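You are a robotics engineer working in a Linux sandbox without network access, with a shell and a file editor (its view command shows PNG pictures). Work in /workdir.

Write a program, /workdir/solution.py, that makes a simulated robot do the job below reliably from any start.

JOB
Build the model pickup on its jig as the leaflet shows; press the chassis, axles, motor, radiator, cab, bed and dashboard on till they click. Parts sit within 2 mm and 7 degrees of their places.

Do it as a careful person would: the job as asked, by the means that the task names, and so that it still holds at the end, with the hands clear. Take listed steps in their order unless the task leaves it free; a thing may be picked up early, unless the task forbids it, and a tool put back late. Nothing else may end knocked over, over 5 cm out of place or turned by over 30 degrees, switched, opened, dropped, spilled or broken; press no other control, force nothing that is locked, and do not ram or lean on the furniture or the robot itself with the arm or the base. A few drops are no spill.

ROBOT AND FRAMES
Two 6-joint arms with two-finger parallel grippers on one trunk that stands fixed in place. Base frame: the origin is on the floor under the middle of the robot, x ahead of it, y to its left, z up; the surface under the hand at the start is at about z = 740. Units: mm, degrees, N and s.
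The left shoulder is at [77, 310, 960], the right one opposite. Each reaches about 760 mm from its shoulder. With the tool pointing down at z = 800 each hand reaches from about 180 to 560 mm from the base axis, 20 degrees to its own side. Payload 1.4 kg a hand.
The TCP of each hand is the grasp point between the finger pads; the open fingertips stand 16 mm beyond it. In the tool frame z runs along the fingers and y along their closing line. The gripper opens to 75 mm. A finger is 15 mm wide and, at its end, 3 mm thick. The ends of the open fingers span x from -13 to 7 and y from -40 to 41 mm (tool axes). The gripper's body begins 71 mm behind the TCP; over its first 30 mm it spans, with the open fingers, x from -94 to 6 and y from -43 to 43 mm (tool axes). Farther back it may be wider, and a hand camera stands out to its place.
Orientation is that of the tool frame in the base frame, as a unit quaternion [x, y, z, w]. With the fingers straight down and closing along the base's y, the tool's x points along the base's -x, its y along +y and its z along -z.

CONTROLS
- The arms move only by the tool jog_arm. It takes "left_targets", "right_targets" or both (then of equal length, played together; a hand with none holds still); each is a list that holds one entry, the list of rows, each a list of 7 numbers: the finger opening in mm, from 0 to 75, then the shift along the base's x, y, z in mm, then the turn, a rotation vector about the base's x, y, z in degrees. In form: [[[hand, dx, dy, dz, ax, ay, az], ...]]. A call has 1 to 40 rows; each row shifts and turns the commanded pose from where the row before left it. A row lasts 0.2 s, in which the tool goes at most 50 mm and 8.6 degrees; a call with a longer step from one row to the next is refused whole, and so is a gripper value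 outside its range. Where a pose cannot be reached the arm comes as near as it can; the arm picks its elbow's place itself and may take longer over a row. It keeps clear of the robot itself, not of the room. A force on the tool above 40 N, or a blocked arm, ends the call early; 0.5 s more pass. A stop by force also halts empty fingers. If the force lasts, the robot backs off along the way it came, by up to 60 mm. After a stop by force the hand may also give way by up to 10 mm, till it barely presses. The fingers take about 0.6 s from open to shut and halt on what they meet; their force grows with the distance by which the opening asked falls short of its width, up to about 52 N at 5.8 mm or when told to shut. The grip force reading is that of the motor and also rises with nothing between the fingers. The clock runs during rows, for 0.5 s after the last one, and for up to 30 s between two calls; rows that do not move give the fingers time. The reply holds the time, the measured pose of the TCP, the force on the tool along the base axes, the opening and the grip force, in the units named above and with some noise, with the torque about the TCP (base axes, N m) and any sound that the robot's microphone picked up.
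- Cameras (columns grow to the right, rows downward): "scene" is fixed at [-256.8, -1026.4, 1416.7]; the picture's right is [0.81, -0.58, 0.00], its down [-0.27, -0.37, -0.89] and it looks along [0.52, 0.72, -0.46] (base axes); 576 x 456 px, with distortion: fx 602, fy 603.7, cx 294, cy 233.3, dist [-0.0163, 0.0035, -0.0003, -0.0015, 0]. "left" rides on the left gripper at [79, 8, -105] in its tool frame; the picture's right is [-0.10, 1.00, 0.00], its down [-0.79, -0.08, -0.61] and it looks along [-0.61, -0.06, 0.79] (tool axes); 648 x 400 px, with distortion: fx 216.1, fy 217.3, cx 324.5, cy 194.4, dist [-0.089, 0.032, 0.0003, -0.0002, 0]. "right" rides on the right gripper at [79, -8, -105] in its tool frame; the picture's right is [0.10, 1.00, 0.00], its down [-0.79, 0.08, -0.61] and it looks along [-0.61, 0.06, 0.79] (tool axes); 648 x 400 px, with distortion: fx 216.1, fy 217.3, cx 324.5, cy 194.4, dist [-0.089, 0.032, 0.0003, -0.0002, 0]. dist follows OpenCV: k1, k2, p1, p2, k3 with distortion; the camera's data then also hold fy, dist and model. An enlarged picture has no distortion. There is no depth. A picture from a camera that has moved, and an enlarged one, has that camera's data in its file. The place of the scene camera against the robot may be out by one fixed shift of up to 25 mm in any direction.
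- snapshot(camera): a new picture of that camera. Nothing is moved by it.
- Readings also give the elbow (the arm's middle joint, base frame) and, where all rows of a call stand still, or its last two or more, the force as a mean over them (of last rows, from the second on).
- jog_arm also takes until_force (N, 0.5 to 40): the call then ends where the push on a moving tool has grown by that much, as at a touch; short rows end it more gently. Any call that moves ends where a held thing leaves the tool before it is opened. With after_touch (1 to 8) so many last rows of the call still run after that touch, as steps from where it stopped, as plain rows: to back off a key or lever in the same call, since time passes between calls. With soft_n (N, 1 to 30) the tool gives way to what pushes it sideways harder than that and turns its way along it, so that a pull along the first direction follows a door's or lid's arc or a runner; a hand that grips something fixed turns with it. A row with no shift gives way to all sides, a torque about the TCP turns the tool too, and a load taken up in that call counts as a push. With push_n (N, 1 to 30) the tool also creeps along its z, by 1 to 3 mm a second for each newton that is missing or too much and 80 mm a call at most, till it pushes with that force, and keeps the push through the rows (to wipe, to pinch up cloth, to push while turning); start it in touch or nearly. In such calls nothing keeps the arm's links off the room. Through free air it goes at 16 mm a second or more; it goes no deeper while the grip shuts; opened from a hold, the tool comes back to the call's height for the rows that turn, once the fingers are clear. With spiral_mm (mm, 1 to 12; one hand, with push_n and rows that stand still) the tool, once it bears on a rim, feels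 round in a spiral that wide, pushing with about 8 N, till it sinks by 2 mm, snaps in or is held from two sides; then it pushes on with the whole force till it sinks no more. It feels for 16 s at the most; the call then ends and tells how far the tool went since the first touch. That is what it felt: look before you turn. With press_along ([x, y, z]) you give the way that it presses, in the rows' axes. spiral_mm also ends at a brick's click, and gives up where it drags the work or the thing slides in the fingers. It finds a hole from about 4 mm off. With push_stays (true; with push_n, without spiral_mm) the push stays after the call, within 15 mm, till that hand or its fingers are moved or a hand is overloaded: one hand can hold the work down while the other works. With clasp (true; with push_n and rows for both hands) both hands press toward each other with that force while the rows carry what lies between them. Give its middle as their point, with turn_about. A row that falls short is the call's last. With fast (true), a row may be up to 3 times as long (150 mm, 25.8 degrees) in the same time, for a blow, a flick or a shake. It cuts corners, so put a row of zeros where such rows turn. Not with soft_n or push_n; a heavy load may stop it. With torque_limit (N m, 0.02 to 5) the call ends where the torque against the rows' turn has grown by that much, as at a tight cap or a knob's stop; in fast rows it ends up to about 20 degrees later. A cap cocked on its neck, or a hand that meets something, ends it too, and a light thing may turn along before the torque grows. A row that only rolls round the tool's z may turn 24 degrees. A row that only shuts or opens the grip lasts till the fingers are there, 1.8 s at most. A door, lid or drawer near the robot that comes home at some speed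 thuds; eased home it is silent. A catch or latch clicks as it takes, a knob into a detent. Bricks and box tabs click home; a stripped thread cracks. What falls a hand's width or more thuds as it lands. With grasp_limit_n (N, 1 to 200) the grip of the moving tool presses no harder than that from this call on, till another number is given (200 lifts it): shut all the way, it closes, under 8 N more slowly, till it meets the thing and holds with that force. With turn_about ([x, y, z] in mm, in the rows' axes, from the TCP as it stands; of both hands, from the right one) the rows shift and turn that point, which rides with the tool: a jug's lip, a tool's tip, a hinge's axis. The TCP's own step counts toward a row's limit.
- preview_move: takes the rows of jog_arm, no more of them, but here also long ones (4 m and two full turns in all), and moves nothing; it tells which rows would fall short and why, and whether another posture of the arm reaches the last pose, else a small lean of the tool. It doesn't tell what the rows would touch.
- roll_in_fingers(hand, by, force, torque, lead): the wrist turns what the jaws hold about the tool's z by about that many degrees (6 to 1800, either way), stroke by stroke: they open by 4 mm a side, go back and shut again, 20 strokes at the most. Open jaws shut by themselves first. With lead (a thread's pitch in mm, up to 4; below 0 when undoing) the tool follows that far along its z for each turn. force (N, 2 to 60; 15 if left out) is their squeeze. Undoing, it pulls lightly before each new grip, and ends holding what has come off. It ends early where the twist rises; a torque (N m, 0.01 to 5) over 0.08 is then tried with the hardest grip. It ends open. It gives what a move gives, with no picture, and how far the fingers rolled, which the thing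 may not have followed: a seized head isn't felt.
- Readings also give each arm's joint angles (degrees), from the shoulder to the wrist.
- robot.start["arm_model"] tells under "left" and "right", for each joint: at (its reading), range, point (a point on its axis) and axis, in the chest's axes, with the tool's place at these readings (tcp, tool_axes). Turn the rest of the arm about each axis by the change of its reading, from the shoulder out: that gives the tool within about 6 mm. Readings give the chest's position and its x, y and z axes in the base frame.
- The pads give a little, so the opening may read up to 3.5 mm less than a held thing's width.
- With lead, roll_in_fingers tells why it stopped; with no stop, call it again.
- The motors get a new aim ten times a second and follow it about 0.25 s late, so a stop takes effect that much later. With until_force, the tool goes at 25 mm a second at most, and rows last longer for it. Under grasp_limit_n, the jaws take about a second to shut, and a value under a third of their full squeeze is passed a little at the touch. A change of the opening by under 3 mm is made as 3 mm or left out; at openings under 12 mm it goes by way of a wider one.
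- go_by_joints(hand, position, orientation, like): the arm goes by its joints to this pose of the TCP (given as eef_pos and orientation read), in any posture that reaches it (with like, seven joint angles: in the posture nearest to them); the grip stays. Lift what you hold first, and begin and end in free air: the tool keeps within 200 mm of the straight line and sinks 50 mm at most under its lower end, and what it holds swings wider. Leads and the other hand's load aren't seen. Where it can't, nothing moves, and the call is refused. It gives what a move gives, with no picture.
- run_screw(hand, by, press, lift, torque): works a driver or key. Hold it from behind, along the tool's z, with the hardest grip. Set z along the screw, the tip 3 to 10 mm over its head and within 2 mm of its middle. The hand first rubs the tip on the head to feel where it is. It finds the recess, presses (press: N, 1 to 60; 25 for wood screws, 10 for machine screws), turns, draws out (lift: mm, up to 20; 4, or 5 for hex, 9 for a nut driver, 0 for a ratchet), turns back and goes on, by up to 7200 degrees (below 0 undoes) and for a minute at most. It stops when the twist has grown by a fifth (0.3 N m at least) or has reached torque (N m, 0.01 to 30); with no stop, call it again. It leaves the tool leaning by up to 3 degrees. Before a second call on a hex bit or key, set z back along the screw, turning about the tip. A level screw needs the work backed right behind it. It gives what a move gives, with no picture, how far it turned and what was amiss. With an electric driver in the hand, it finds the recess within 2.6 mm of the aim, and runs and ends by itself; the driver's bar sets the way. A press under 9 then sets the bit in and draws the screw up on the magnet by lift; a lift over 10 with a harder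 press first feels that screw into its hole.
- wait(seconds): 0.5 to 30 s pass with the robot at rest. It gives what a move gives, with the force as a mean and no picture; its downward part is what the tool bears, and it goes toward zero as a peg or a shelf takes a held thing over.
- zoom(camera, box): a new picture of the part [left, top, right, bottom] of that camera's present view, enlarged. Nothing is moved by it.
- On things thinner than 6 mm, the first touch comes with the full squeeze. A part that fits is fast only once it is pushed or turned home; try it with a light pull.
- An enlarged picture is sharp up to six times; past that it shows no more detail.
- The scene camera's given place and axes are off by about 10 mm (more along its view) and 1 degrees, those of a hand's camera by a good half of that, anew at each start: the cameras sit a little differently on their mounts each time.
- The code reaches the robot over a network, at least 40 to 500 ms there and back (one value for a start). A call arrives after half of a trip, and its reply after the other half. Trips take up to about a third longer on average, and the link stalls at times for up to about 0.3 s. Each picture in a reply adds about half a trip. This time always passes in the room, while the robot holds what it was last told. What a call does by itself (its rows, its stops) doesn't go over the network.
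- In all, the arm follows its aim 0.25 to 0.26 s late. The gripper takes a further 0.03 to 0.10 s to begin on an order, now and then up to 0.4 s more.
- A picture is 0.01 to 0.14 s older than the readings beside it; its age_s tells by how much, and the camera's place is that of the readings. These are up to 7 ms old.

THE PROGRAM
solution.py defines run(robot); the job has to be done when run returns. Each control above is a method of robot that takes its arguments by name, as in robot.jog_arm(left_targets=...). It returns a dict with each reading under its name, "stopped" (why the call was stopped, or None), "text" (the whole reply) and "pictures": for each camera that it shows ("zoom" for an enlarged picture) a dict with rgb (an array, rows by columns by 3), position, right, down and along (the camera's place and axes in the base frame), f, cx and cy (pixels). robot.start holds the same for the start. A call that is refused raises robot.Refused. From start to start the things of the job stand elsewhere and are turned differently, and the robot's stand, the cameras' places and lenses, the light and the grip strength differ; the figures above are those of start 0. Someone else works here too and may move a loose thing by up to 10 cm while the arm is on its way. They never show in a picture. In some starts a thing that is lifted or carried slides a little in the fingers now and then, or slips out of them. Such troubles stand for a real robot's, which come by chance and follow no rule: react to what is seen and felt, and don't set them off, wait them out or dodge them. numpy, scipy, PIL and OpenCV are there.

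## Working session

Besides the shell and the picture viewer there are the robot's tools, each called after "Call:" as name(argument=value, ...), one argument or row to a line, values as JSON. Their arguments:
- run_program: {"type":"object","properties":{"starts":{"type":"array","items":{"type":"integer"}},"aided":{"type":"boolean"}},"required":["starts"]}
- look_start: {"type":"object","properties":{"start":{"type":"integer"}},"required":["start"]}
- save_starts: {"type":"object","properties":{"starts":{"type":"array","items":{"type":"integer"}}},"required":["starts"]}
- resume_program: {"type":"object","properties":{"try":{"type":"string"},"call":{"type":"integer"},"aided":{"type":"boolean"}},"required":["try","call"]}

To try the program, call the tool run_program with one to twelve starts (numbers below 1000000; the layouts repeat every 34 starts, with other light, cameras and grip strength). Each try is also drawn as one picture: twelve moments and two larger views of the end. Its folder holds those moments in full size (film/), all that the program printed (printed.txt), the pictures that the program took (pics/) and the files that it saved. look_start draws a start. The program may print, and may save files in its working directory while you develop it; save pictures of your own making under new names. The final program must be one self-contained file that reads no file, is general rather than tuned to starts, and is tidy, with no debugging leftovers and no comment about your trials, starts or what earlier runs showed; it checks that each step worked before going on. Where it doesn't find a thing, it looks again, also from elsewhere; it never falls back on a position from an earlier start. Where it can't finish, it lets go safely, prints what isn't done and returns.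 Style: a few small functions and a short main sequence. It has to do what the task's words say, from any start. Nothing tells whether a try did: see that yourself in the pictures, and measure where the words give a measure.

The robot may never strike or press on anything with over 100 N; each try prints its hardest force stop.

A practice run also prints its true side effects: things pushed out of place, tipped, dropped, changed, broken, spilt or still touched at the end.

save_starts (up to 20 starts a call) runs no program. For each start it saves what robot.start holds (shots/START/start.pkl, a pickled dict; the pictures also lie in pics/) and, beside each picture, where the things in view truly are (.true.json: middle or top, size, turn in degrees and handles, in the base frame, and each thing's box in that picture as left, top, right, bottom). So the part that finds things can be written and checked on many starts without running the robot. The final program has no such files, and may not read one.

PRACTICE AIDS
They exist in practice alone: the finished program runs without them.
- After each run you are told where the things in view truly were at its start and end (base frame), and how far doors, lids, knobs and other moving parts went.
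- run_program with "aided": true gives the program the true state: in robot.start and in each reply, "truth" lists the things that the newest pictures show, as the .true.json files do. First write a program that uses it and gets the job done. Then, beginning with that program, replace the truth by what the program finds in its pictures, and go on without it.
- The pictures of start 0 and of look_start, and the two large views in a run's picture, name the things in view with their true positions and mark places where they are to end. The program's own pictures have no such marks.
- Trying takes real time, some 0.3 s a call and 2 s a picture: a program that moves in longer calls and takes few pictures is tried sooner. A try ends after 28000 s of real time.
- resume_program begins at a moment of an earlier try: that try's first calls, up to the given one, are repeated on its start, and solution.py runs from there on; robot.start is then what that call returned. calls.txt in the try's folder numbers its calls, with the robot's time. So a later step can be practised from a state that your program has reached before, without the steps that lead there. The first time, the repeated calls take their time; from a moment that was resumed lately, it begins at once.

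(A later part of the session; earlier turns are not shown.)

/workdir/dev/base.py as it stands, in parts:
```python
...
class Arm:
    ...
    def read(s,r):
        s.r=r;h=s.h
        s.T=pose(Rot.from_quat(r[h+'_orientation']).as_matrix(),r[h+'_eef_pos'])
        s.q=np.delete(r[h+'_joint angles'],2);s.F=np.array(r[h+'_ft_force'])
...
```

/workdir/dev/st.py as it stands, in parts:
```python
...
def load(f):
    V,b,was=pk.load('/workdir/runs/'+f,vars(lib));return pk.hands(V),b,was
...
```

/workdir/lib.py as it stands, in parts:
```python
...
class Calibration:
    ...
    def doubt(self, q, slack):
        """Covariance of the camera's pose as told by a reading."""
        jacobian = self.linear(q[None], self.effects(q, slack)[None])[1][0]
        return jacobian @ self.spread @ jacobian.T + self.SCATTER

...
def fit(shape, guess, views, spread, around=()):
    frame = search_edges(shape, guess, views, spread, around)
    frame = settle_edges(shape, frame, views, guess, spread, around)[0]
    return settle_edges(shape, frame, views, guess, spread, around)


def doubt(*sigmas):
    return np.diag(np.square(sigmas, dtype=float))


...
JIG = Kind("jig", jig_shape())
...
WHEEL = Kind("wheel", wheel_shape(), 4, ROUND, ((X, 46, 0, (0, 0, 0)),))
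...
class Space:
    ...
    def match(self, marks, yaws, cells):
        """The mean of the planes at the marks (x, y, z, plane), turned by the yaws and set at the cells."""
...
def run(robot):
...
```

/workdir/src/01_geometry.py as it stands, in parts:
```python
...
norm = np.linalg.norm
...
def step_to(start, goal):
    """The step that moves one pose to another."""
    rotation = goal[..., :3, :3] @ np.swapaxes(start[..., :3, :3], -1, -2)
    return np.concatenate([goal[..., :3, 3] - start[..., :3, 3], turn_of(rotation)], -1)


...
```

```bash
cd /workdir && sed -n '101,176p' runs/049_start50/log.txt | grep  "STEP\|push \|push_on\|height_in\|plan\|let_go" | cut -c1-220; echo ....; sed -n '536,552p' runs/049_start50/log.txt | grep "straight\|creep" | cut -c1-200; echo ....; sed -n '558,775p' runs/049_start50/log.txt | grep "STEP\|inspect\|MISH\|plan\|height_in\|push \|stock\|NUDGE" | cut -c1-200
```

```text
STEP 3 wheel call 392 clock 650 real 451
  plan wheel left w46.0 o[14, 14] 0/0>0/0 last m50,42 1.1s
    push push_on 427 F0:16.5/2(0.4,-1.3) F2:15.6/3(0.7,-0.9) F2:15.5/2(0.7,-0.9) F2:9.0/1(-0.4,0.2) F2:-0.4/5(-0.3,0.5) F4:-0.8/3(-0.0,0.8) F0:-0.2/3(-0.4,0.6) eased -0.2
    fit 30 push_on q0.78 [-0.4 -0.4  0.8 -0.1  0.6 -0.5] 
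      straight let_go across 1.1 along -3.7 (plain 1.3 -2.9)
    fit 32 height_in q0.76 [-0.4  0.   0.1  0.  -0.4  0.5] 
STEP 4 wheel call 434 clock 713 real 485
  plan wheel left w46.0 o[14, 14] 0/0>0/0 last m44,29 0.8s
    push push_on 466 F0:15.6/3(0.9,-0.8) F2:3.2/2(1.3,0.7) F2:-1.3/4(1.0,0.8) F4:-2.0/3(0.5,0.9) F0:-1.1/-1(-0.2,0.8) eased -1.1
    fit 38 push_on q0.75 [-0.3 -0.1  0.6 -0.1 -0.6  0.4] 
      straight let_go across 1.2 along -2.3 (plain 2.4 -4.2)
    fit 40 height_in q0.81 [-0.1  0.3  0.1  0.3  0.   0.2] 
STEP 5 wheel call 473 clock 768 real 515
  plan wheel left w46.0 o[14, 14] 0/10>0/10 last m42,31 1.2s
    push push_on 508 F0:16.4/3(-1.0,-0.9) F2:3.8/-1(-1.1,0.2) F2:0.8/4(-0.5,0.6) F4:0.3/8(-0.3,0.3) F0:1.2/1(-0.9,-0.1) eased 1.2
    fit 46 push_on q0.81 [-0.7 -0.3 -0.  -0.1 -0.1 -0.5] 
      straight let_go across 3.1 along -6.9 (plain 3.6 -5.3)
    fit 48 height_in q0.80 [-0.7 -0.   0.1  0.3 -0.5 -0.5] 
STEP 6 wheel call 515 clock 832 real 550
  plan wheel left w46.0 o[14, 14] -1/10>3/18 last m53,33 0.7s
    push push_on 555 F0:15.4/4(0.3,0.3) F2:2.3/-1(-0.1,0.1) F2:-1.4/5(-0.3,0.3) F4:-2.6/7(0.0,0.1) F0:-1.2/5(-0.0,0.6) eased -1.2
    fit 54 push_on q0.84 [-0.3  0.4  0.3 -0.1 -0.4  0.3] 
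      straight let_go across 2.1 along -1.8 (plain 1.8 -4.5)
    fit 56 height_in q0.83 [-0.4  0.1 -0.1 -0.2  0.1 -0. ] 
....
    creep pick 2 [-1.  -1.4 -0.3] True
    creep pick 1 [0.9 0.1 0.9] True
    creep pick 1 [-0.6  0.2  0.6] True
      straight pick across 1.8 along -26.7 (plain 1.4 -27.4)
....
  inspect 198 wheel False q0.85 [ 180.9 -221.3   23.1] up-1.00  [0. 0. 0. 0. 0. 0.] 4 views 14s 
  stock 200 look_around 12s missing [] clutter 6430 wheel q84 (277,-100) up0.00 suspects 
  inspect 200 wheel True q0.85 [ 277.7 -100.5    8.4] up-0.00  [ 0.4 -0.1 -0.1  0.2 -0.3 -0.7] 4 views 17s 
  plan wheel left w46.0 o[8, 14] -91/50>60/40 regrip [ 45. 330.] m49,31 92.5s
  inspect 204 wheel True q0.67 [ 43.4 328.6  23.2] up1.00  [ 0.1 -0.7  0.1  0.  -0.2 -1. ] 4 views 18s UNSURE
  plan wheel left w46.0 o[14, 14] 59/10>177/18 last m33,4 8.5s
    push push_on 1782 F0:17.2/0(-2.7,0.5) F2:16.7/4(-2.6,0.6) F2:6.0/-2(-0.7,-0.2) F2:1.1/4(-0.7,0.5) F4:0.3/6(-1.1,0.7) F0:1.3/2(-0.5,-0.5) eased 1.3
    fit 211 height_in q0.75 [-0.  -0.  -0.3 -0.1 -0.2 -0.3] 
STEP 6 wheel call 1799 clock 3003 real 1959
    fit 213 height_in q0.17 [-5.5  0.  -0.   0.  -0.6  0.1] 
  inspect 214 wheel False q0.69 [ 221.7 -101.    47.5] up1.00 ASKEW [0. 0. 0. 0. 0. 0.] 5 views 19s 
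  MISHAP 1823 it is not in its place ['check', 'height_in']
  inspect 215 wheel False q0.69 [ 221.7 -101.    47.5] up1.00 ASKEW [0. 0. 0. 0. 0. 0.] 4 views 15s 
  stock 217 look_around 36s missing ['wheel'] clutter 6430  suspects wheel q33 (63,-100) wheel q65 (26,-101) wheel q30 (329,78) wheel q28 (327,188)
  inspect 217 wheel True q0.74 [  26.  -101.2    8.5] up-0.00  [-37.4  -0.8   0.7   0.4   0.9 -64.1] 4 views 25s 
  inspect 218 wheel True q0.70 [  26.6 -101.8    9.1] up-0.01  [ 0.6 -0.6  0.6  0.1 -0.5 -1.7] 4 views 13s 
  plan wheel right w46.0 o[8, 14] -58/30>60/54 regrip [ 226.3 -327.7] m32,36 90.4s
  MISHAP 1947 the fingers met something ['carry', 'pick']
  inspect 220 wheel True q0.73 [  14.6 -107.6    9. ] up0.01  [ -12.1   -5.8    2.3   -0.     1.6 -113.4] 4 views 29s 
  plan wheel left w46.0 o[8, 14] 54/30>-90/54 regrip [  75.  -212.6] m6,66 86.8s
  MISHAP 1990 the fingers met something ['carry', 'pick']
  inspect 222 wheel True q0.73 [   9.5 -105.8    8.8] up-0.01  [ -4.8   1.2   2.  170.3  57.9  -0.3] 4 views 17s 
  plan wheel right w46.0 o[3, 14] -46/30>60/53 regrip [ 226.3 -327.7] m37,36 81.4s
  MISHAP 2017 the fingers met something ['carry', 'pick']
  inspect 224 wheel True q0.76 [  6.7 -98.    8.4] up0.01  [  -3.     8.     1.9   -0.6    1.1 -149.8] 4 views 28s 
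  plan wheel left w46.0 o[3, 14] 45/30>-90/53 regrip [  75.  -212.6] m17,66 91.1s
  inspect 228 wheel True q0.84 [  64.7 -210.6   22.6] up1.00  [-10.5   1.6  -0.5   0.2  -0.2 177.6] 4 views 38s 
  plan wheel right w46.0 o[14, 14] 88/0>0/0 last m33,35 8.1s
    push push_on 2131 F0:15.4/4(-0.5,-0.0) F2:2.1/2(-0.8,0.5) F2:-1.0/10(0.2,1.1) F4:-1.8/7(0.4,0.9) F0:-1.1/-2(0.1,0.3) eased -1.1
    fit 235 height_in q0.82 [ 0.3  0.1 -0.2  0.  -0.7 -0.3] 
STEP 10 seat call 2138 clock 3745 real 2659
    fit 237 height_in q0.68 [ 0.1 -0.2 -0.8  0.  -0.3 -1.3] 
STEP 11 seat call 2141 clock 3745 real 2662
    fit 239 height_in q0.71 [-0.   0.2 -0.8 -0.1 -0.3  0.4] 
STEP 13 windshield call 2144 clock 3745 real 2664
    fit 241 height_in q0.65 [ 0.   0.3  0.1  1.4 -0.4 -0.1] 
STEP 15 tank call 2147 clock 3745 real 2667
    fit 243 height_in q0.28 [ 0.7 -0.8  6.7  0.4  4.1  0.6] 
  inspect 244 tank False q0.77 [ 180.  -102.8   73.5] up1.00 ASKEW [0. 0. 0. 0. 0. 0.] 5 views 20s 
  MISHAP 2171 it is not in its place ['check', 'height_in']
  inspect 245 tank False q0.77 [ 180.  -102.8   73.5] up1.00 ASKEW [0. 0. 0. 0. 0. 0.] 4 views 14s 
  stock 247 look_around 34s missing [] clutter 6430 tank q78 (58,-126) up0.11 suspects 
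  inspect 247 tank True q0.71 [  57.8 -125.9   10.8] up0.05  [-0.5  0.5  0.9  1.1  2.8 -0.3] 2 views 12s 
  plan tank NONE 18.3s
  NUDGE tank left -75/20 [-0.3 -0.1 -0.9] [ 21.1 -89.2  19.2] [ 38.3 -32.1   0. ] 0s
  inspect 248 tank True q0.68 [  80.  -135.6   10.8] up0.05  [-8.4 16.4  0.  -0.1  0.  -1.5] 2 views 20s 
  plan tank NONE 18.1s
  NUDGE tank right 90/0 [ 0.  0. -1.] [  74.5 -104.4   19.3] [  8.7 -49.2   0. ] 0s
  inspect 249 tank True q0.74 [  87.5 -175.2   10.8] up0.06  [ 0.2 -2.1 -0.1 -0.  -0.4  7.4] 2 views 9s 
  plan tank right w38.0 o[14, 14] -7/4>-90/7 regrip [ 180.  -225.7] m42,19 18.0s
  inspect 253 tank True q0.75 [ 179.3 -242.4   10.9] up0.07  [-0.1 -0.7  1.4  3.1  0.1 -0.1] 2 views 5s 
  plan tank right w38.0 o[14, 14] 90/46>-90/40 last m17,14 0.4s
    push push_on 2351 F0:5.3/1(0.2,0.0) F5:-0.1/3(0.1,-1.7) F10:-0.6/12(-0.9,-2.2) F0:0.5/-1(-0.0,-0.7) eased 0.5
    fit 260 height_in q0.71 [-0.3 -0.2  0.2  0.8  0.1  0. ] 
STEP 16 roll bar call 2368 clock 4190 real 2938
    fit 262 height_in q0.65 [ 0.1 -0.1 -0.1 -0.1 -0.   0.5] 
STEP 17 bumper call 2376 clock 4198 real 2942
  inspect 263 bumper True q0.72 [179.3 106.   49.9] up1.00 ASKEW [-0.4  0.8 -0.5 -0.  -0.3  0.2] 3 views 12s 
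STEP 18 bumper call 2397 clock 4230 real 2954
  inspect 264 bumper True q0.69 [ 180.1 -131.6   50.2] up1.00 ASKEW [ 0.   0.4 -0.1  0.7 -0.1  0.7] 3 views 11s 
```

```bash
cd /workdir && export OMP_NUM_THREADS=1 OPENBLAS_NUM_THREADS=1; cat src/07_kinds.py | sed -n 40,122p | cut -c1-210; grep -n "def wheel_shape" -A14 src/04_parts.py | cut -c1-200;  grep -n "def axle_shape" -A5 src/04_parts.py | cut -c1-200
```

```text
JIG = Kind("jig", jig_shape())
RACK = Kind("rack", rack_shape(), turns=TWO_WAYS)
LEAFLET = Kind("leaflet", leaflet_shape())
CHASSIS = Kind("chassis", chassis_shape(), grips=((Y, 43.6, 0, (0, 0, 6)), (Y, 43.6, 2, (-20, 0, 6), (20, 0, 6)),
                                                  (Y, 7.6, 4, (-13, 18, 5), (-13, -18, 5)), (X, 11.7, 4, (7.85, 0, 5))))
AXLE = Kind("axle", axle_shape(), 2, TWO_WAYS, ((X, 11.8, 0, (0, 0, 6)), (X, 11.8, 1, (0, -10, 6), (0, 10, 6)), (Z, 9.8, 1, (0, 0, 4.9))))
WHEEL = Kind("wheel", wheel_shape(), 4, ROUND, ((X, 46, 0, (0, 0, 0)),))
MOTOR = Kind("motor", motor_shape(), grips=((X, 41.6, 0, (0, 0, 20)), (Y, 43, 5, (0, 0, 17))))
RADIATOR = Kind("radiator", radiator_shape(), grips=((X, 9.1, 0, (0, 0, 30)), (Y, 35.6, 1, (0, 0, 9), (0, 0, 13), (3, 0, 8)),
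                                                     (Z, 40.8, 4, (0, 0, 20.4))))
CAB = Kind("cab", cab_shape(), grips=((Y, 60, 0, (0, 0, 18)), (X, 65.8, 2, (0, 0, 20)), (X, 2.7, 3, (-31.5, 0, 21)),
                                      (X, 18.1, 3, (23.9, 0, 21))))
SEAT = Kind("seat", seat_shape(), 2, grips=((turn((0, -5.5, 0)) @ X, 6.8, 0, (-10, 0, 28.5)), (X, 23.8, 3, (0, 0, 7)),
                                            (Y, 22, 1, (-10, 0, 28.5), (-9, 0, 18), (0, 0, 7)), (Z, 12.5, 3, (4, 0, 6.2))))
DASHBOARD = Kind("dashboard", dashboard_shape(), grips=((Y, 57.2, 0, (0, 0, 6)), (X, 17.6, 0.5, (0, -3, 6), (0, -9, 6))))
WINDSHIELD = Kind("windshield", windshield_shape(), 1, TWO_WAYS, ((X, 11.6, 0, (0, 0, 5.3)), (Y, 53.2, 1, (0, 0, 5.3)),
                                                                  (Y, 52.6, 4, (0, 0, 14))))
BED = Kind("bed", bed_shape(), grips=((Y, 56, 0, (0, 0, 20)), (Y, 56, 1, (15, 0, 20)), (X, 59.8, 1, (0, 0, 18)),
                                      (X, 2.9, 3, (-28.4, 0, 22))))
TANK = Kind("tank", tank_shape(), 1, TWO_WAYS, ((Y, 38, 0, (0, 0, 17.5)), (X, 20.6, 1, (0, 0, 17.5))))
ROLL_BAR = Kind("roll bar", roll_bar_shape(), 1, TWO_WAYS, ((Y, 45.4, 0, (0, 0, 27), (0, 0, 17)), (X, 5.4, 2, (0, -15, 37), (0, 15, 37)),
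                                                            (X, 13, 2, (0, 0, 5.5))))
BUMPER = Kind("bumper", bumper_shape(), 2, grips=((X, 11.6, 0, (0, 0, 6)), (Y, 66, 1, (0, 0, 6), (4, 0, 6)), (Z, 11.4, 1, (0, 0, 5.7)),
                                                  (X, 14.7, 6, (1.55, -20, 6), (1.55, 20, 6))))
PARTS = [CHASSIS, AXLE, WHEEL, MOTOR, RADIATOR, CAB, SEAT, DASHBOARD, WINDSHIELD, BED, TANK, ROLL_BAR, BUMPER]


@dataclass(eq=False)
class Slot:
    """A part's place on the jig. It slides in along an axis by the depth; at the spot a finger can press it home."""
    jig: object
    kind: Kind
    on_jig: np.ndarray
    spot: tuple
    clicks: bool = False
    axis: np.ndarray = field(default_factory=lambda: Z)
    depth: float = 6
    part: object = None
    clicked: bool = False
    presses: int = 0
    checks: int = 0

    @property
    def place(self):
        return self.jig.pose @ self.on_jig

    @property
    def way(self):
        """The direction in which its part comes off."""
        return self.jig.pose[:3, :3] @ self.axis

    @property
    def from_above(self):
        return self.axis[2] > 0.5

    def around(self, angles):
        """Directions across its way."""
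        return Rotation.align_vectors([self.way], [Z])[0].apply(spin(2, angles)[..., :3, 0])

    @property
    def forces(self):
        """The steps by which the push on its part rises. Sideways the jig stands only a light one."""
        return (7, 10, 15, 20, 25, 30, 34) if self.clicks else (5, 10) if self.from_above else (2.5, 2.5, 4)


def leaflet_steps(jig):
    """The slots on the jig, in the leaflet's order."""
    chassis = pose((0, 0, 32.1))
    cab, bed = chassis @ pose((-13, 0, 10)), chassis @ pose((-79, 0, 10))
    return [Slot(jig, *step) for step in (
        (CHASSIS, chassis, (-10, 18, 10), True),
        *((AXLE, chassis @ pose((x, 0, 10)), (0, 0, 9.8), True) for x in (98, -88)),
        *((WHEEL, chassis @ pose((x, 42 * side, 15.3)), (0, 8.2 * side, 0), False, side * Y, 16) for x in (98, -88) for side in (1, -1)),
        (MOTOR, chassis @ pose((47, 0, 10)), (0, 0, 38), True),
        (RADIATOR, chassis @ pose((81, 0, 10)), (0, 0, 40.8), True),
        (CAB, cab, (0, 0, 9.2), True),
        *((SEAT, cab @ pose((-15, y, 9.1)), (3, 0, 12.5)) for y in (13.5, -13.5)),
        (DASHBOARD, cab @ pose((24, 0, 28)), (0, 0, 10), True),
        (WINDSHIELD, cab @ pose((24, 0, 38)), (0, 0, 31.1)),
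        (BED, bed, (3, 0, 16.2), True),
        (TANK, bed @ pose((-11, 0, 16.3)), (0, 0, 30.1)),
        (ROLL_BAR, bed @ pose((18, 0, 16.3)), (0, 0, 45.9)),
        *((BUMPER, chassis @ spin(2, yaw) @ pose((117, 0, 10)), (0, 0, 11.4)) for yaw in (0, 180)))]
27:def wheel_shape():
28-    tyre = [(-8, 19.5), (-6.6, 22), (-4.1, 23), (4.1, 23), (6.6, 22), (8, 19.5)]
29-    return Shape(lathe((0, 0, 0), Y, tyre, BLACK, 32), lathe((0, 0, 0), Y, [(-8.1, 18.5), (8.1, 18.5)], WHITE, 32),
30-                 lathe((0, 0, 0), Y, [(-8.2, 14.1), (8.2, 14.1)], CHROME, 32))
31-
32-
33-def motor_shape():
34-    block = mirrored((11.8, 8.9), (17.1, 15), (17.1, 24.1), (5.9, 27.2))
35-    covers = [cushion((-18.9, 18.9), (-4.2, 4.2), (0, 3.7), 1.2, spin(0, -side * 26, (0, side * 12.5, 25.5)), CHROME) for side in (1, -1)]
36-    pipes = [tube([(x, side * 16, 20.5), (x - 0.3, side * 18.5, 18.9), (x - 0.6, side * 19.8, 16.5), (x - 3.2, side * 20.1, 8.2)], 1.8, CHROME)
37-             for x in np.arange(-1.5, 2) * 9 + 1.7 for side in (1, -1)]
38-    return Shape(box((-21.8, 21.8), (-11.6, 11.6), (0, 8.9), YELLOW), prism(block, 0, (-20.8, 20.8), YELLOW), *covers, *pipes,
39-                 lathe((0, 0, 0), Z, [(32.3, 10), (36.4, 10), (38, 1)], CHROME, 24))
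40-
41-
22:def axle_shape():
23-    return Shape(box((-5.9, 5.9), (-33.7, 33.7), (0, 9.8), GREY),
24-                 *(lathe((0, 0, 5.2), way, [(33.7, 3), (48.1, 3), (50.1, 1.7)], CHROME) for way in (Y, -Y)))
25-
26-
27-def wheel_shape():
```

```bash
cd /workdir && export OMP_NUM_THREADS=1 OPENBLAS_NUM_THREADS=1; cat > dev/wh.py <<'E'
"""how far the wheels stand out in the wide pictures taken during a run. usage: wh.py RUN"""
import sys,glob,re;sys.path.insert(0,'/workdir/dev')
from pw import *
for r in sys.argv[1:]:
    print(r);log=open('/workdir/runs/%s/log.txt'%r).read().splitlines();step={};cur=''
    for l in log:
        if l.startswith('STEP'): cur=' '.join(l.split()[1:3])+' t'+l.split('clock ')[1].split()[0]
        m=re.match(r'\s+fit (\d+) ',l)
        if m: step[int(m.group(1))]=cur
    b,slots,_,_=pk.load(sorted(glob.glob('/workdir/runs/%s/s[0-9]*.pkl'%r))[-1],vars(lib));rows={}
    for f in sorted(glob.glob('/workdir/runs/%s/o/*see_truck*.pkl'%r)):
        n=int(f.split('/')[-1][:3]);views,(J,),_=pk.load(f,vars(lib))
        if int(step[n].split()[0])<7 and not rows: continue
        things=[(s.kind.shape,J@s.on_jig) for s in slots[:int(step[n].split()[0]) if not any(k.startswith('18') for k in rows) else 19]]+[(JIG.shape,J)]
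        for k,s in enumerate(slots[3:7]):
            P=J@s.on_jig;F,C,q=fit(WHEEL.shape,P,views,doubt(2.5,.3,.3,1,1,1),[t for t in things if norm(t[1]-P)>1e-6])
            rows.setdefault(step[n],[[],[],[],[]])[k]+=['%.1f'%(step_to(P,F)[:3]@s.way)] if q>.55 and C[0,0]<.3 else []
    for k,v in rows.items(): print('  %-22s'%k,' | '.join('%-14s'%' '.join(x[:3]) for x in v))
E
python dev/wh.py 049_start50 049_start48 2>&1 | cut -c1-110
```

```text
049_start50
  7 motor t905           0.1            | 0.2            |                |               
  8 radiator t1121       0.2            |                |                |               
  9 cab t1282                           |                | 0.0            | -0.2          
  10 seat t1354                         |                | 0.2 -0.0       | -0.0 -0.1     
  11 seat t1416                         | 0.2 0.1        | 0.1 0.1        | -0.0 -0.0     
  12 dashboard t1540                    |                |                |               
  13 windshield t1657                   |                | 0.1            | 0.0           
  14 bed t1835                          |                |                |               
  15 tank t1904                         |                | 3.5 3.3        | 0.9 1.0       
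  16 roll t2029                         |                | 3.0 2.9        | 1.3 1.3       
  17 bumper t2094        0.0 2.3        |                |                |               
  18 bumper t2233                       |                | 3.0 3.1        | 1.3 1.3       
  3 wheel t2384          0.6            |                |                |               
  4 wheel t2490          0.3            | 0.1            |                |               
  5 wheel t2490                         |                | -0.0           |               
  6 wheel t3003                         |                |                | -0.2          
  10 seat t3745                         |                | 0.1            | -0.2          
  11 seat t3745                         |                | 0.1            | -0.2          
  13 windshield t3745                   |                | 0.1            | -0.4          
  15 tank t3745                         |                | 0.1 0.0 0.0    | -0.2 -0.1     
  16 roll t4190                         |                | -0.0           | -0.1          
049_start48
  7 motor t782           0.1            | -0.0           |                |               
  8 radiator t846        0.1            |                |                |               
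  9 cab t1037                           |                | 0.3            | -0.2          
  10 seat t1118                         |                | 0.5            | -0.1 -0.1 -0.1
  11 seat t1277                         |                | 0.2 0.2        | 0.0 0.0       
  12 dashboard t1369                    |                |                | -0.1          
  13 windshield t1557    -0.1           | 0.0 2.7        |                |               
  14 bed t1657                          |                | 0.1 0.1        |               
  15 tank t1783                         |                | 0.1 0.2        | 0.1 0.1       
  16 roll t1848                         |                | 0.0 0.1        | -0.1 -0.0     
  17 bumper t1910        0.1 2.3        |                |                |               
  18 bumper t1990                       |                | 0.1 0.2 0.3    | 0.1 0.1 0.1   
  4 wheel t2622          2.5            | 0.1            |                |               
  6 wheel t2647                         |                | 0.7            |               
  10 seat t2647                         |                | 0.9            |               
  13 windshield t2677                   | 0.2            |                |               
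  15 tank t2677                         |                | 0.7            |               
  16 roll t2677                         |                | 0.7            |               
```

```bash
cd /workdir && export OMP_NUM_THREADS=1 OPENBLAS_NUM_THREADS=1; for r in 049_start50 049_start48 049_start47 049_start85 046_start41 046_start53; do echo $r; awk '/STEP 14 bed|STEP 17 bumper|STEP 18 bumper/{p=1} /STEP 15|STEP 3 wheel/{p=0} p' runs/$r/log.txt | grep "STEP\|last\|push \|let_go" | cut -c1-200 | grep -A3 "last" | grep -v "STEP\|^--" | sed 's/ \+/ /g'; done | cut -c1-185
```

```text
049_start50
 plan bed right w56.0 o[14, 3] -7/0>90/0 last m21,30 3.8s
 push push_on 1171 F0:2.7/1(-0.3,-0.2) F7:1.3/7(-0.8,1.0) F10:1.3/12(-1.0,1.3) F15:1.5/16(-1.5,1.6) F20:0.7/20*(-1.9,2.1) F0:0.2/-0*(-0.6,0.5) eased 0.2
 straight let_go across 1.4 along -4.4 (plain 0.8 -6.1)
 plan bumper left w11.6 o[14, 3] 0/2>0/0 last m38,37 0.9s
 push push_on 1367 F0:4.0/1(0.4,0.3) F5:-0.3/4(0.7,0.6) F10:0.1/10(0.6,0.6) F0:-0.3/0(-0.1,0.3) eased -0.3
 straight let_go across 2.7 along -3.3 (plain 2.8 -5.2)
 plan bumper right w66.0 o[9, 9] 0/0>-90/0 last m46,5 1.7s
 push push_on 1456 F0:4.9/1(-0.1,-0.6) F5:0.7/4(-0.6,-1.4) F10:0.5/12(-0.7,-1.9) F0:0.8/-2(-0.2,-0.4) eased 0.8
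 straight let_go across 1.5 along -2.2 (plain 1.0 -6.3)
049_start48
 plan bed right w2.9 o[8, 14] 98/0>0/0 last m30,27 2.9s
 push push_on 1176 F0:5.2/-0(-0.7,0.5) F7:1.3/7(-0.2,-1.0) F10:0.5/10(-0.3,-1.7) F15:0.1/15(-0.4,-1.9) F20:0.3/21(-0.7,-1.9) F25:-1.0/25(-2.6,-3.2) F30:-4.8/29(-3.8,-4.8) F0:0.8/1(-0.2,
 straight let_go across 0.9 along -7.4 (plain 1.6 -4.1)
 push press_home 1207 F0:0.3/0(0.2,-0.5) F10:-0.6/11(-1.3,-0.1) F15:-0.0/14(-1.5,1.0) F20:-1.0/20*(-2.1,0.7) F0:0.6/0*(-0.5,-0.7) eased 0.6
 plan bumper left w11.6 o[14, 3] 5/2>0/0 last m49,39 1.6s
 push push_on 1355 F0:4.2/0(-0.1,1.0) F5:0.5/5(0.9,0.7) F10:0.4/12(0.5,0.9) F0:0.5/-1(0.3,0.9) eased 0.5
 straight let_go across 1.0 along -3.7 (plain 2.2 -4.3)
 plan bumper left w66.0 o[9, 9] -90/10>-90/10 last m25,28 0.7s
 push push_on 1470 F0:5.4/1(0.1,1.2) F5:5.4/5(-0.7,1.5) F5:5.5/7(-0.4,1.4) F5:5.5/6(-0.4,1.4) F0:7.3/-0(1.3,-0.5) eased 7.3
 push push_on 1516 F0:4.7/-0(0.0,0.5) F5:-0.2/3(-0.6,0.5) F10:-0.7/10(-1.6,0.2) F0:1.3/-0(-0.4,0.2) eased 1.3
 push push_on 1548 F0:5.3/-0(-0.1,-0.3) F5:5.2/5(-0.3,-0.5) F5:5.3/6(-0.3,-0.1) F5:5.3/6(-0.2,-0.2) F0:6.0/1(0.2,-0.0) eased 6.0
 plan bumper right w66.0 o[9, 9] 90/20>90/20 last m32,51 1.0s
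 push push_on 1780 F0:4.9/0(-0.6,-0.4) F5:0.3/4(-0.6,-0.7) F10:-0.1/11(-1.2,-0.8) F0:0.8/-1(0.0,-1.1) eased 0.8
 straight let_go across 3.6 along -3.3 (plain 4.3 -3.4)
049_start47
 plan bed right w56.0 o[14, 3] -13/20>90/20 last m66,27 4.3s
 push push_on 1200 F0:4.6/1(0.5,0.0) F7:1.6/6(-1.1,0.8) F10:1.8/10(-1.3,0.5) F15:1.7/15(-1.5,0.2) F20:1.2/20*(-2.0,0.2) F0:0.0/-1*(-0.4,1.2) eased 0.0
 straight let_go across 2.7 along -4.7 (plain 4.0 -6.5)
 plan bumper left w11.6 o[14, 3] -90/10>0/10 last m48,25 0.7s
 push push_on 1407 F0:5.4/1(0.1,-0.1) F5:0.2/4(-0.9,0.3) F10:0.3/11(-1.2,0.2) F0:-0.3/-1(-0.3,0.1) eased -0.3
 straight let_go across 2.8 along -4.4 (plain 6.4 -5.9)
 plan bumper right w66.0 o[9, 9] 149/1>-90/0 last m29,10 0.7s
 push push_on 1509 F0:4.0/0(-0.2,-0.3) F5:-0.2/5(-0.4,-1.9) F10:-0.3/11(-0.9,-2.1) F0:1.4/-0(0.3,-0.4) eased 1.4
 straight let_go across 1.1 along -3.3 (plain 1.6 -6.7)
049_start85
 plan bed right w56.0 o[14, 3] 53/6>90/0 last m45,33 9.4s
 push push_on 1130 F0:2.1/-0(-0.2,-0.7) F7:1.8/7(-0.5,-0.1) F10:2.0/13(-0.6,0.0) F15:2.8/16(-0.9,0.0) F20:2.6/21*(-1.1,-0.0) F0:0.6/-1*(-0.0,-0.6) eased 0.6
 straight let_go across 0.2 along -1.7 (plain 2.7 -4.4)
 plan bumper right w11.6 o[14, 3] 94/20>0/20 last m29,30 1.4s
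 push push_on 1298 F0:4.5/-0(0.4,-0.3) F5:-0.1/4(-0.2,-0.6) F10:-0.0/12(-0.6,-1.0) F0:0.3/-1(0.4,-0.1) eased 0.3
 straight let_go across 4.8 along -5.5 (plain 3.0 -5.5)
 plan bumper right w66.0 o[9, 9] -30/1>-90/0 last m28,13 1.4s
 push push_on 1397 F0:4.6/1(-0.2,0.3) F5:0.8/4(-0.6,-1.1) F10:1.2/11(-0.5,-1.7) F0:0.7/-1(-0.8,0.2) eased 0.7
 straight let_go across 2.5 along -2.4 (plain 1.9 -4.0)
046_start41
 plan bed right w2.9 o[8, 14] -78/12>0/20 last m37,39 2.8s
 push push_on 1347 F0:2.8/-0(-0.6,0.1) F7:0.7/7(-1.0,-1.6) F10:-0.9/11(-1.4,-2.5) F15:-1.3/16(-2.3,-3.5) F20:-3.5/22(-4.6,-5.4) F0:0.1/1(0.4,-1.1) eased 0.1
 straight let_go across 3.3 along -6.6 (plain 4.4 -2.2)
 push press_home 1377 F0:0.2/2(0.2,-0.5) F10:-0.7/10(-1.1,-1.1) F15:-1.2/17(-0.5,-2.0) F20:-2.1/21*(-1.8,-2.6) F0:0.2/1*(0.7,-1.0) eased 0.2
 plan bumper left w11.6 o[14, 3] -106/20>0/20 last m51,27 1.2s
 push push_on 1546 F0:5.7/1(0.1,0.1) F5:0.5/5(-1.3,0.7) F10:-0.3/11(-2.1,0.9) F0:0.4/-0(-0.8,0.8) eased 0.4
 straight let_go across 1.9 along -5.4 (plain 5.2 -3.2)
 plan bumper right w66.0 o[9, 9] -29/2>-89/0 last m34,15 0.7s
 push push_on 1675 F0:4.5/0(-0.4,-0.2) F5:-0.1/4(-0.6,-0.7) F10:-0.4/10(-1.4,-1.3) F0:0.3/1(-0.6,0.5) eased 0.3
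 straight let_go across 0.9 along -3.9 (plain 2.7 -3.3)
046_start53
 plan bed right w56.0 o[14, 8] 8/10>-90/10 last m25,3 2.6s
 push push_on 1107 F0:5.3/1(0.3,0.1) F7:1.7/6(-1.1,0.1) F10:1.6/10(-1.0,-0.0) F15:1.9/15(-1.0,0.1) F20:1.2/20*(-1.7,1.5) F0:-0.3/-4*(-1.4,0.5) eased -0.3
 straight let_go across 1.7 along -0.4 (plain 3.9 -5.6)
 plan bumper left w11.6 o[14, 3] 74/2>0/0 last m26,23 1.8s
 push push_on 1326 F0:4.9/2(-0.4,-0.1) F5:1.0/6(-0.1,0.7) F10:0.8/12(0.0,1.1) F0:3.6/-1(-0.1,0.2) eased 3.6
 push push_on 1330 F10:0.3/11(0.0,1.3) F0:1.1/-0(-0.6,0.6) eased 1.1
 push push_on 1334 F10:0.3/10(0.5,1.4) F0:0.9/-1(-0.6,0.5) eased 0.9
 plan bumper right w66.0 o[9, 9] 0/1>-90/0 last m46,15 1.0s
 push push_on 1439 F0:5.7/2(0.2,0.2) F5:0.4/6(-0.4,-1.4) F10:0.4/12(-0.6,-1.8) F0:-0.1/0(0.0,-0.6) eased -0.1
 straight let_go across 2.7 along -2.5 (plain 3.3 -5.0)
```

```bash
cd /workdir && sed -n '620,662p' runs/049_start50/log.txt | grep -v "likeliest" | cut -c1-190
```

```text
      1940 creep rows 6 dt 2.1 aim [ 23.2  21.8 142.9  18.8  61.5  78.3] lead [ 0.77  0.28  1.06 -0.79  2.46  1.1 ] off [5.5 4.7 8.3] F [ 1.  -1.7  5.5]
      1941 creep rows 6 dt 2.2 aim [ 23.3  21.9 142.9  19.   62.2  78.4] lead [ 0.96  0.46  1.14 -0.91  2.75  1.27] off [6.4 5.  9.7] F [ 0.1 -3.   6.9]
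      1942 creep rows 6 dt 2.1 aim [ 23.5  22.1 143.   19.   62.7  78.6] lead [ 1.07  0.57  1.06 -0.55  3.29  1.08] off [ 7.5  6.3 10.9] F [ 1.7 -3.   7.4]
      1943 creep rows 6 dt 2.1 aim [ 23.6  22.2 142.9  19.2  63.2  78.5] lead [ 1.05  0.66  1.33 -0.74  3.16  0.97] off [ 9.   6.8 11.4] F [ 1.  -2.9  9.2]
      1944 creep rows 6 dt 2.2 aim [ 23.6  22.3 143.1  19.2  63.3  78.4] lead [ 1.12  0.59  1.43 -0.53  3.53  1.13] off [10.   7.8 12. ] F [ 2.  -3.3  8.9]
    creep pick 1 [ 3.6 12.  10.1] False
      1943 creep rows 6 dt 2.1 aim [ 23.6  22.2 142.9  19.2  63.2  78.5] lead [ 1.05  0.66  1.33 -0.74  3.16  0.97] off [ 9.   6.8 11.4] F [ 1.  -2.9  9.2]
      1944 creep rows 6 dt 2.2 aim [ 23.6  22.3 143.1  19.2  63.3  78.4] lead [ 1.12  0.59  1.43 -0.53  3.53  1.13] off [10.   7.8 12. ] F [ 2.  -3.3  8.9]
      1945 creep rows 6 dt 2.1 aim [ 26.4  26.5 144.5  12.3  63.5  81.7] lead [0.6  1.44 1.39 1.61 7.1  1.21] off [13.5 20.6 22.1] F [ 0.1 -0.2  9.8]
      straight let_go across 25.7 along -12.3 (plain 4.9 -0.6)
  MISHAP 1947 the fingers met something ['carry', 'pick']
  inspect 220 wheel True q0.73 [  14.6 -107.6    9. ] up0.01  [ -12.1   -5.8    2.3   -0.     1.6 -113.4] 4 views 29s 
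  plan wheel left w46.0 o[8, 14] 54/30>-90/54 regrip [  75.  -212.6] m6,66 86.8s
    fit 221 pick q0.72 [-0.3  0.6 -0.2 -0.1 -0.3 -0. ] 
    creep pick 3 [-0.5 -0.8  1.9] True
    creep pick 1 [ 6.2 -9.8 12.2] False
      1986 creep rows 6 dt 2.1 aim [ 51.9  38.1 113.2  20.9  60.3 109.8] lead [ 0.13  1.37 -0.19  0.47 -0.08 -0.13] off [ 3.8 -3.   8.5] F [-0.7  2.4  2.4]
      1987 creep rows 6 dt 2.1 aim [ 51.7  38.4 113.   21.4  60.4 109.7] lead [ 0.18  1.28  0.32 -0.39  0.16  0.56] off [ 3.4 -3.   9.6] F [-0.7  1.3  1.3]
      1988 creep rows 6 dt 2.1 aim [ 53.5  41.8 113.2  16.8  60.9 112.3] lead [0.43 2.37 0.5  1.68 1.38 0.53] off [  9.9 -13.3  22.3] F [0.3 1.1 5.9]
      straight let_go across 19.7 along -14.6 (plain 4.0 0.9)
  MISHAP 1990 the fingers met something ['carry', 'pick']
  inspect 222 wheel True q0.73 [   9.5 -105.8    8.8] up-0.01  [ -4.8   1.2   2.  170.3  57.9  -0.3] 4 views 17s 
  plan wheel right w46.0 o[3, 14] -46/30>60/53 regrip [ 226.3 -327.7] m37,36 81.4s
    fit 223 pick q0.81 [ 0.2 -0.2 -0.3  0.  -0.1 -0. ] 
    creep pick 1 [ 1.  -0.5 -0.8] True
    creep pick 7 [1.2 3.1 2.4] False
      2005 travel rows 18 dt 4.8 aim [ 23.7  23.8 135.4  31.2  61.6  64.7] lead [ 0.15 -0.77  1.01 -0.58 -0.2   0.64] off [ 2.9 -0.  -0.9] F [0.  0.  1.6]
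      2008 creep rows 4 dt 3.0 aim [ 24.7  24.  137.2  28.4  61.4  66.1] lead [ 0.41 -1.17  1.25 -0.66 -0.16  0.8 ] off [ 4.  -0.5 -1.9] F [ 0.8 -0.3  0.6]
      2009 creep rows 6 dt 2.1 aim [ 27.4  27.1 139.1  21.8  60.9  69. ] lead [ 0.2  -1.11  1.45 -0.98  2.74  1.09] off [1.5 6.2 4.4] F [0.  0.2 2.4]
      2010 creep rows 6 dt 2.2 aim [ 27.2  27.1 139.2  21.6  62.7  69.2] lead [ 0.49 -0.28  0.85 -2.48  2.18  1.35] off [-3.4  1.3  6.5] F [-0.1 -1.8  6.5]
      2011 creep rows 6 dt 2.1 aim [ 27.4  27.7 138.9  20.6  63.   69.4] lead [ 0.75  0.    0.81 -3.59  2.62  1.57] off [-5.8 -0.   9. ] F [-1.  -2.6  6.9]
      2012 creep rows 6 dt 2.1 aim [ 27.6  28.  138.8  19.6  63.4  69.6] lead [ 0.61 -0.25  0.91 -3.24  4.11  1.78] off [-6.6  3.7 10.9] F [-2.6 -1.6  7.1]
      2013 creep rows 6 dt 2.1 aim [ 27.6  28.  138.8  19.4  64.5  69.9] lead [ 0.33 -0.05  1.12 -3.33  4.51  1.6 ] off [-6.4  6.2 12.5] F [-1.7 -0.9  7.8]
      2014 creep rows 6 dt 2.1 aim [ 27.4  28.1 138.9  19.2  65.2  69.8] lead [ 0.32  0.15  0.91 -2.85  5.23  1.48] off [-6.3  8.2 13.9] F [ 0.2 -0.1  7.7]
      2015 creep rows 6 dt 2.1 aim [ 27.2  28.3 138.8  19.4  65.9  69.8] lead [ 0.3   0.27  1.11 -2.87  5.61  1.37] off [-5.  10.  15.3] F [-1.9 -0.4  8.8]
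      straight let_go across 18.0 along -11.8 (plain 0.5 -3.8)
  MISHAP 2017 the fingers met something ['carry', 'pick']
  inspect 224 wheel True q0.76 [  6.7 -98.    8.4] up0.01  [  -3.     8.     1.9   -0.6    1.1 -149.8] 4 views 28s 
```

```bash
cd /workdir && cat runs/04[4569]_start*/log.txt | grep "straight" | python -c "
import sys,re,numpy as np,collections
D=collections.defaultdict(list)
for l in sys.stdin:
    m=re.search(r'straight (\w+) across (\S+) along (\S+) \(plain (\S+) (\S+)\)',l)
    if m: D[m.group(1)].append([np.hypot(float(m.group(4)),float(m.group(5))),float(m.group(2))])
for k,v in D.items():
    v=np.array(v);print(k,len(v),'off',np.percentile(v[:,0],[50,90,99]).round(1),np.sort(v[:,0])[-12:].round(),'across',np.percentile(v[:,1],[50,90,99]).round(1))
"; grep -h "travel rows" runs/04[4569]_start*/log.txt | sed 's/.*off \[//;s/\].*//' | python -c "
import sys,numpy as np
v=np.array([np.linalg.norm([float(x) for x in l.split()]) for l in sys.stdin]);print(len(v),np.sort(v)[-15:].round())"
```

```text
pick 347 off [4.5 6.8 8.5] [ 8.  8.  8.  8.  8.  8.  8.  8.  9. 10. 12. 27.] across [2.4 3.7 4.6]
let_go 363 off [4.8 7.  8.9] [ 8.  8.  9.  9.  9.  9.  9.  9.  9.  9.  9. 14.] across [ 2.1  3.9 19.7]
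enter 35 off [ 6.1 10.6 19.6] [ 7.  8.  8.  8.  8.  8.  9. 10. 11. 13. 14. 22.] across [0.8 1.6 3.5]
set_down 208 off [ 4.1 12.2 39.3] [27. 28. 29. 30. 31. 32. 33. 34. 35. 40. 41. 88.] across [0.5 2.  3.8]
press_home 12 off [4.1 6.3 6.9] [1. 3. 3. 3. 4. 4. 4. 5. 6. 6. 6. 7.] across [2.  3.  3.6]
nudge 9 off [4.7 6.6 7.4] [2. 3. 3. 4. 5. 6. 6. 6. 8.] across [3.6 4.3 4.5]
51 [ 5.  5.  5.  5.  6.  6.  6.  6.  6.  6.  6.  7.  8.  8. 32.]
```

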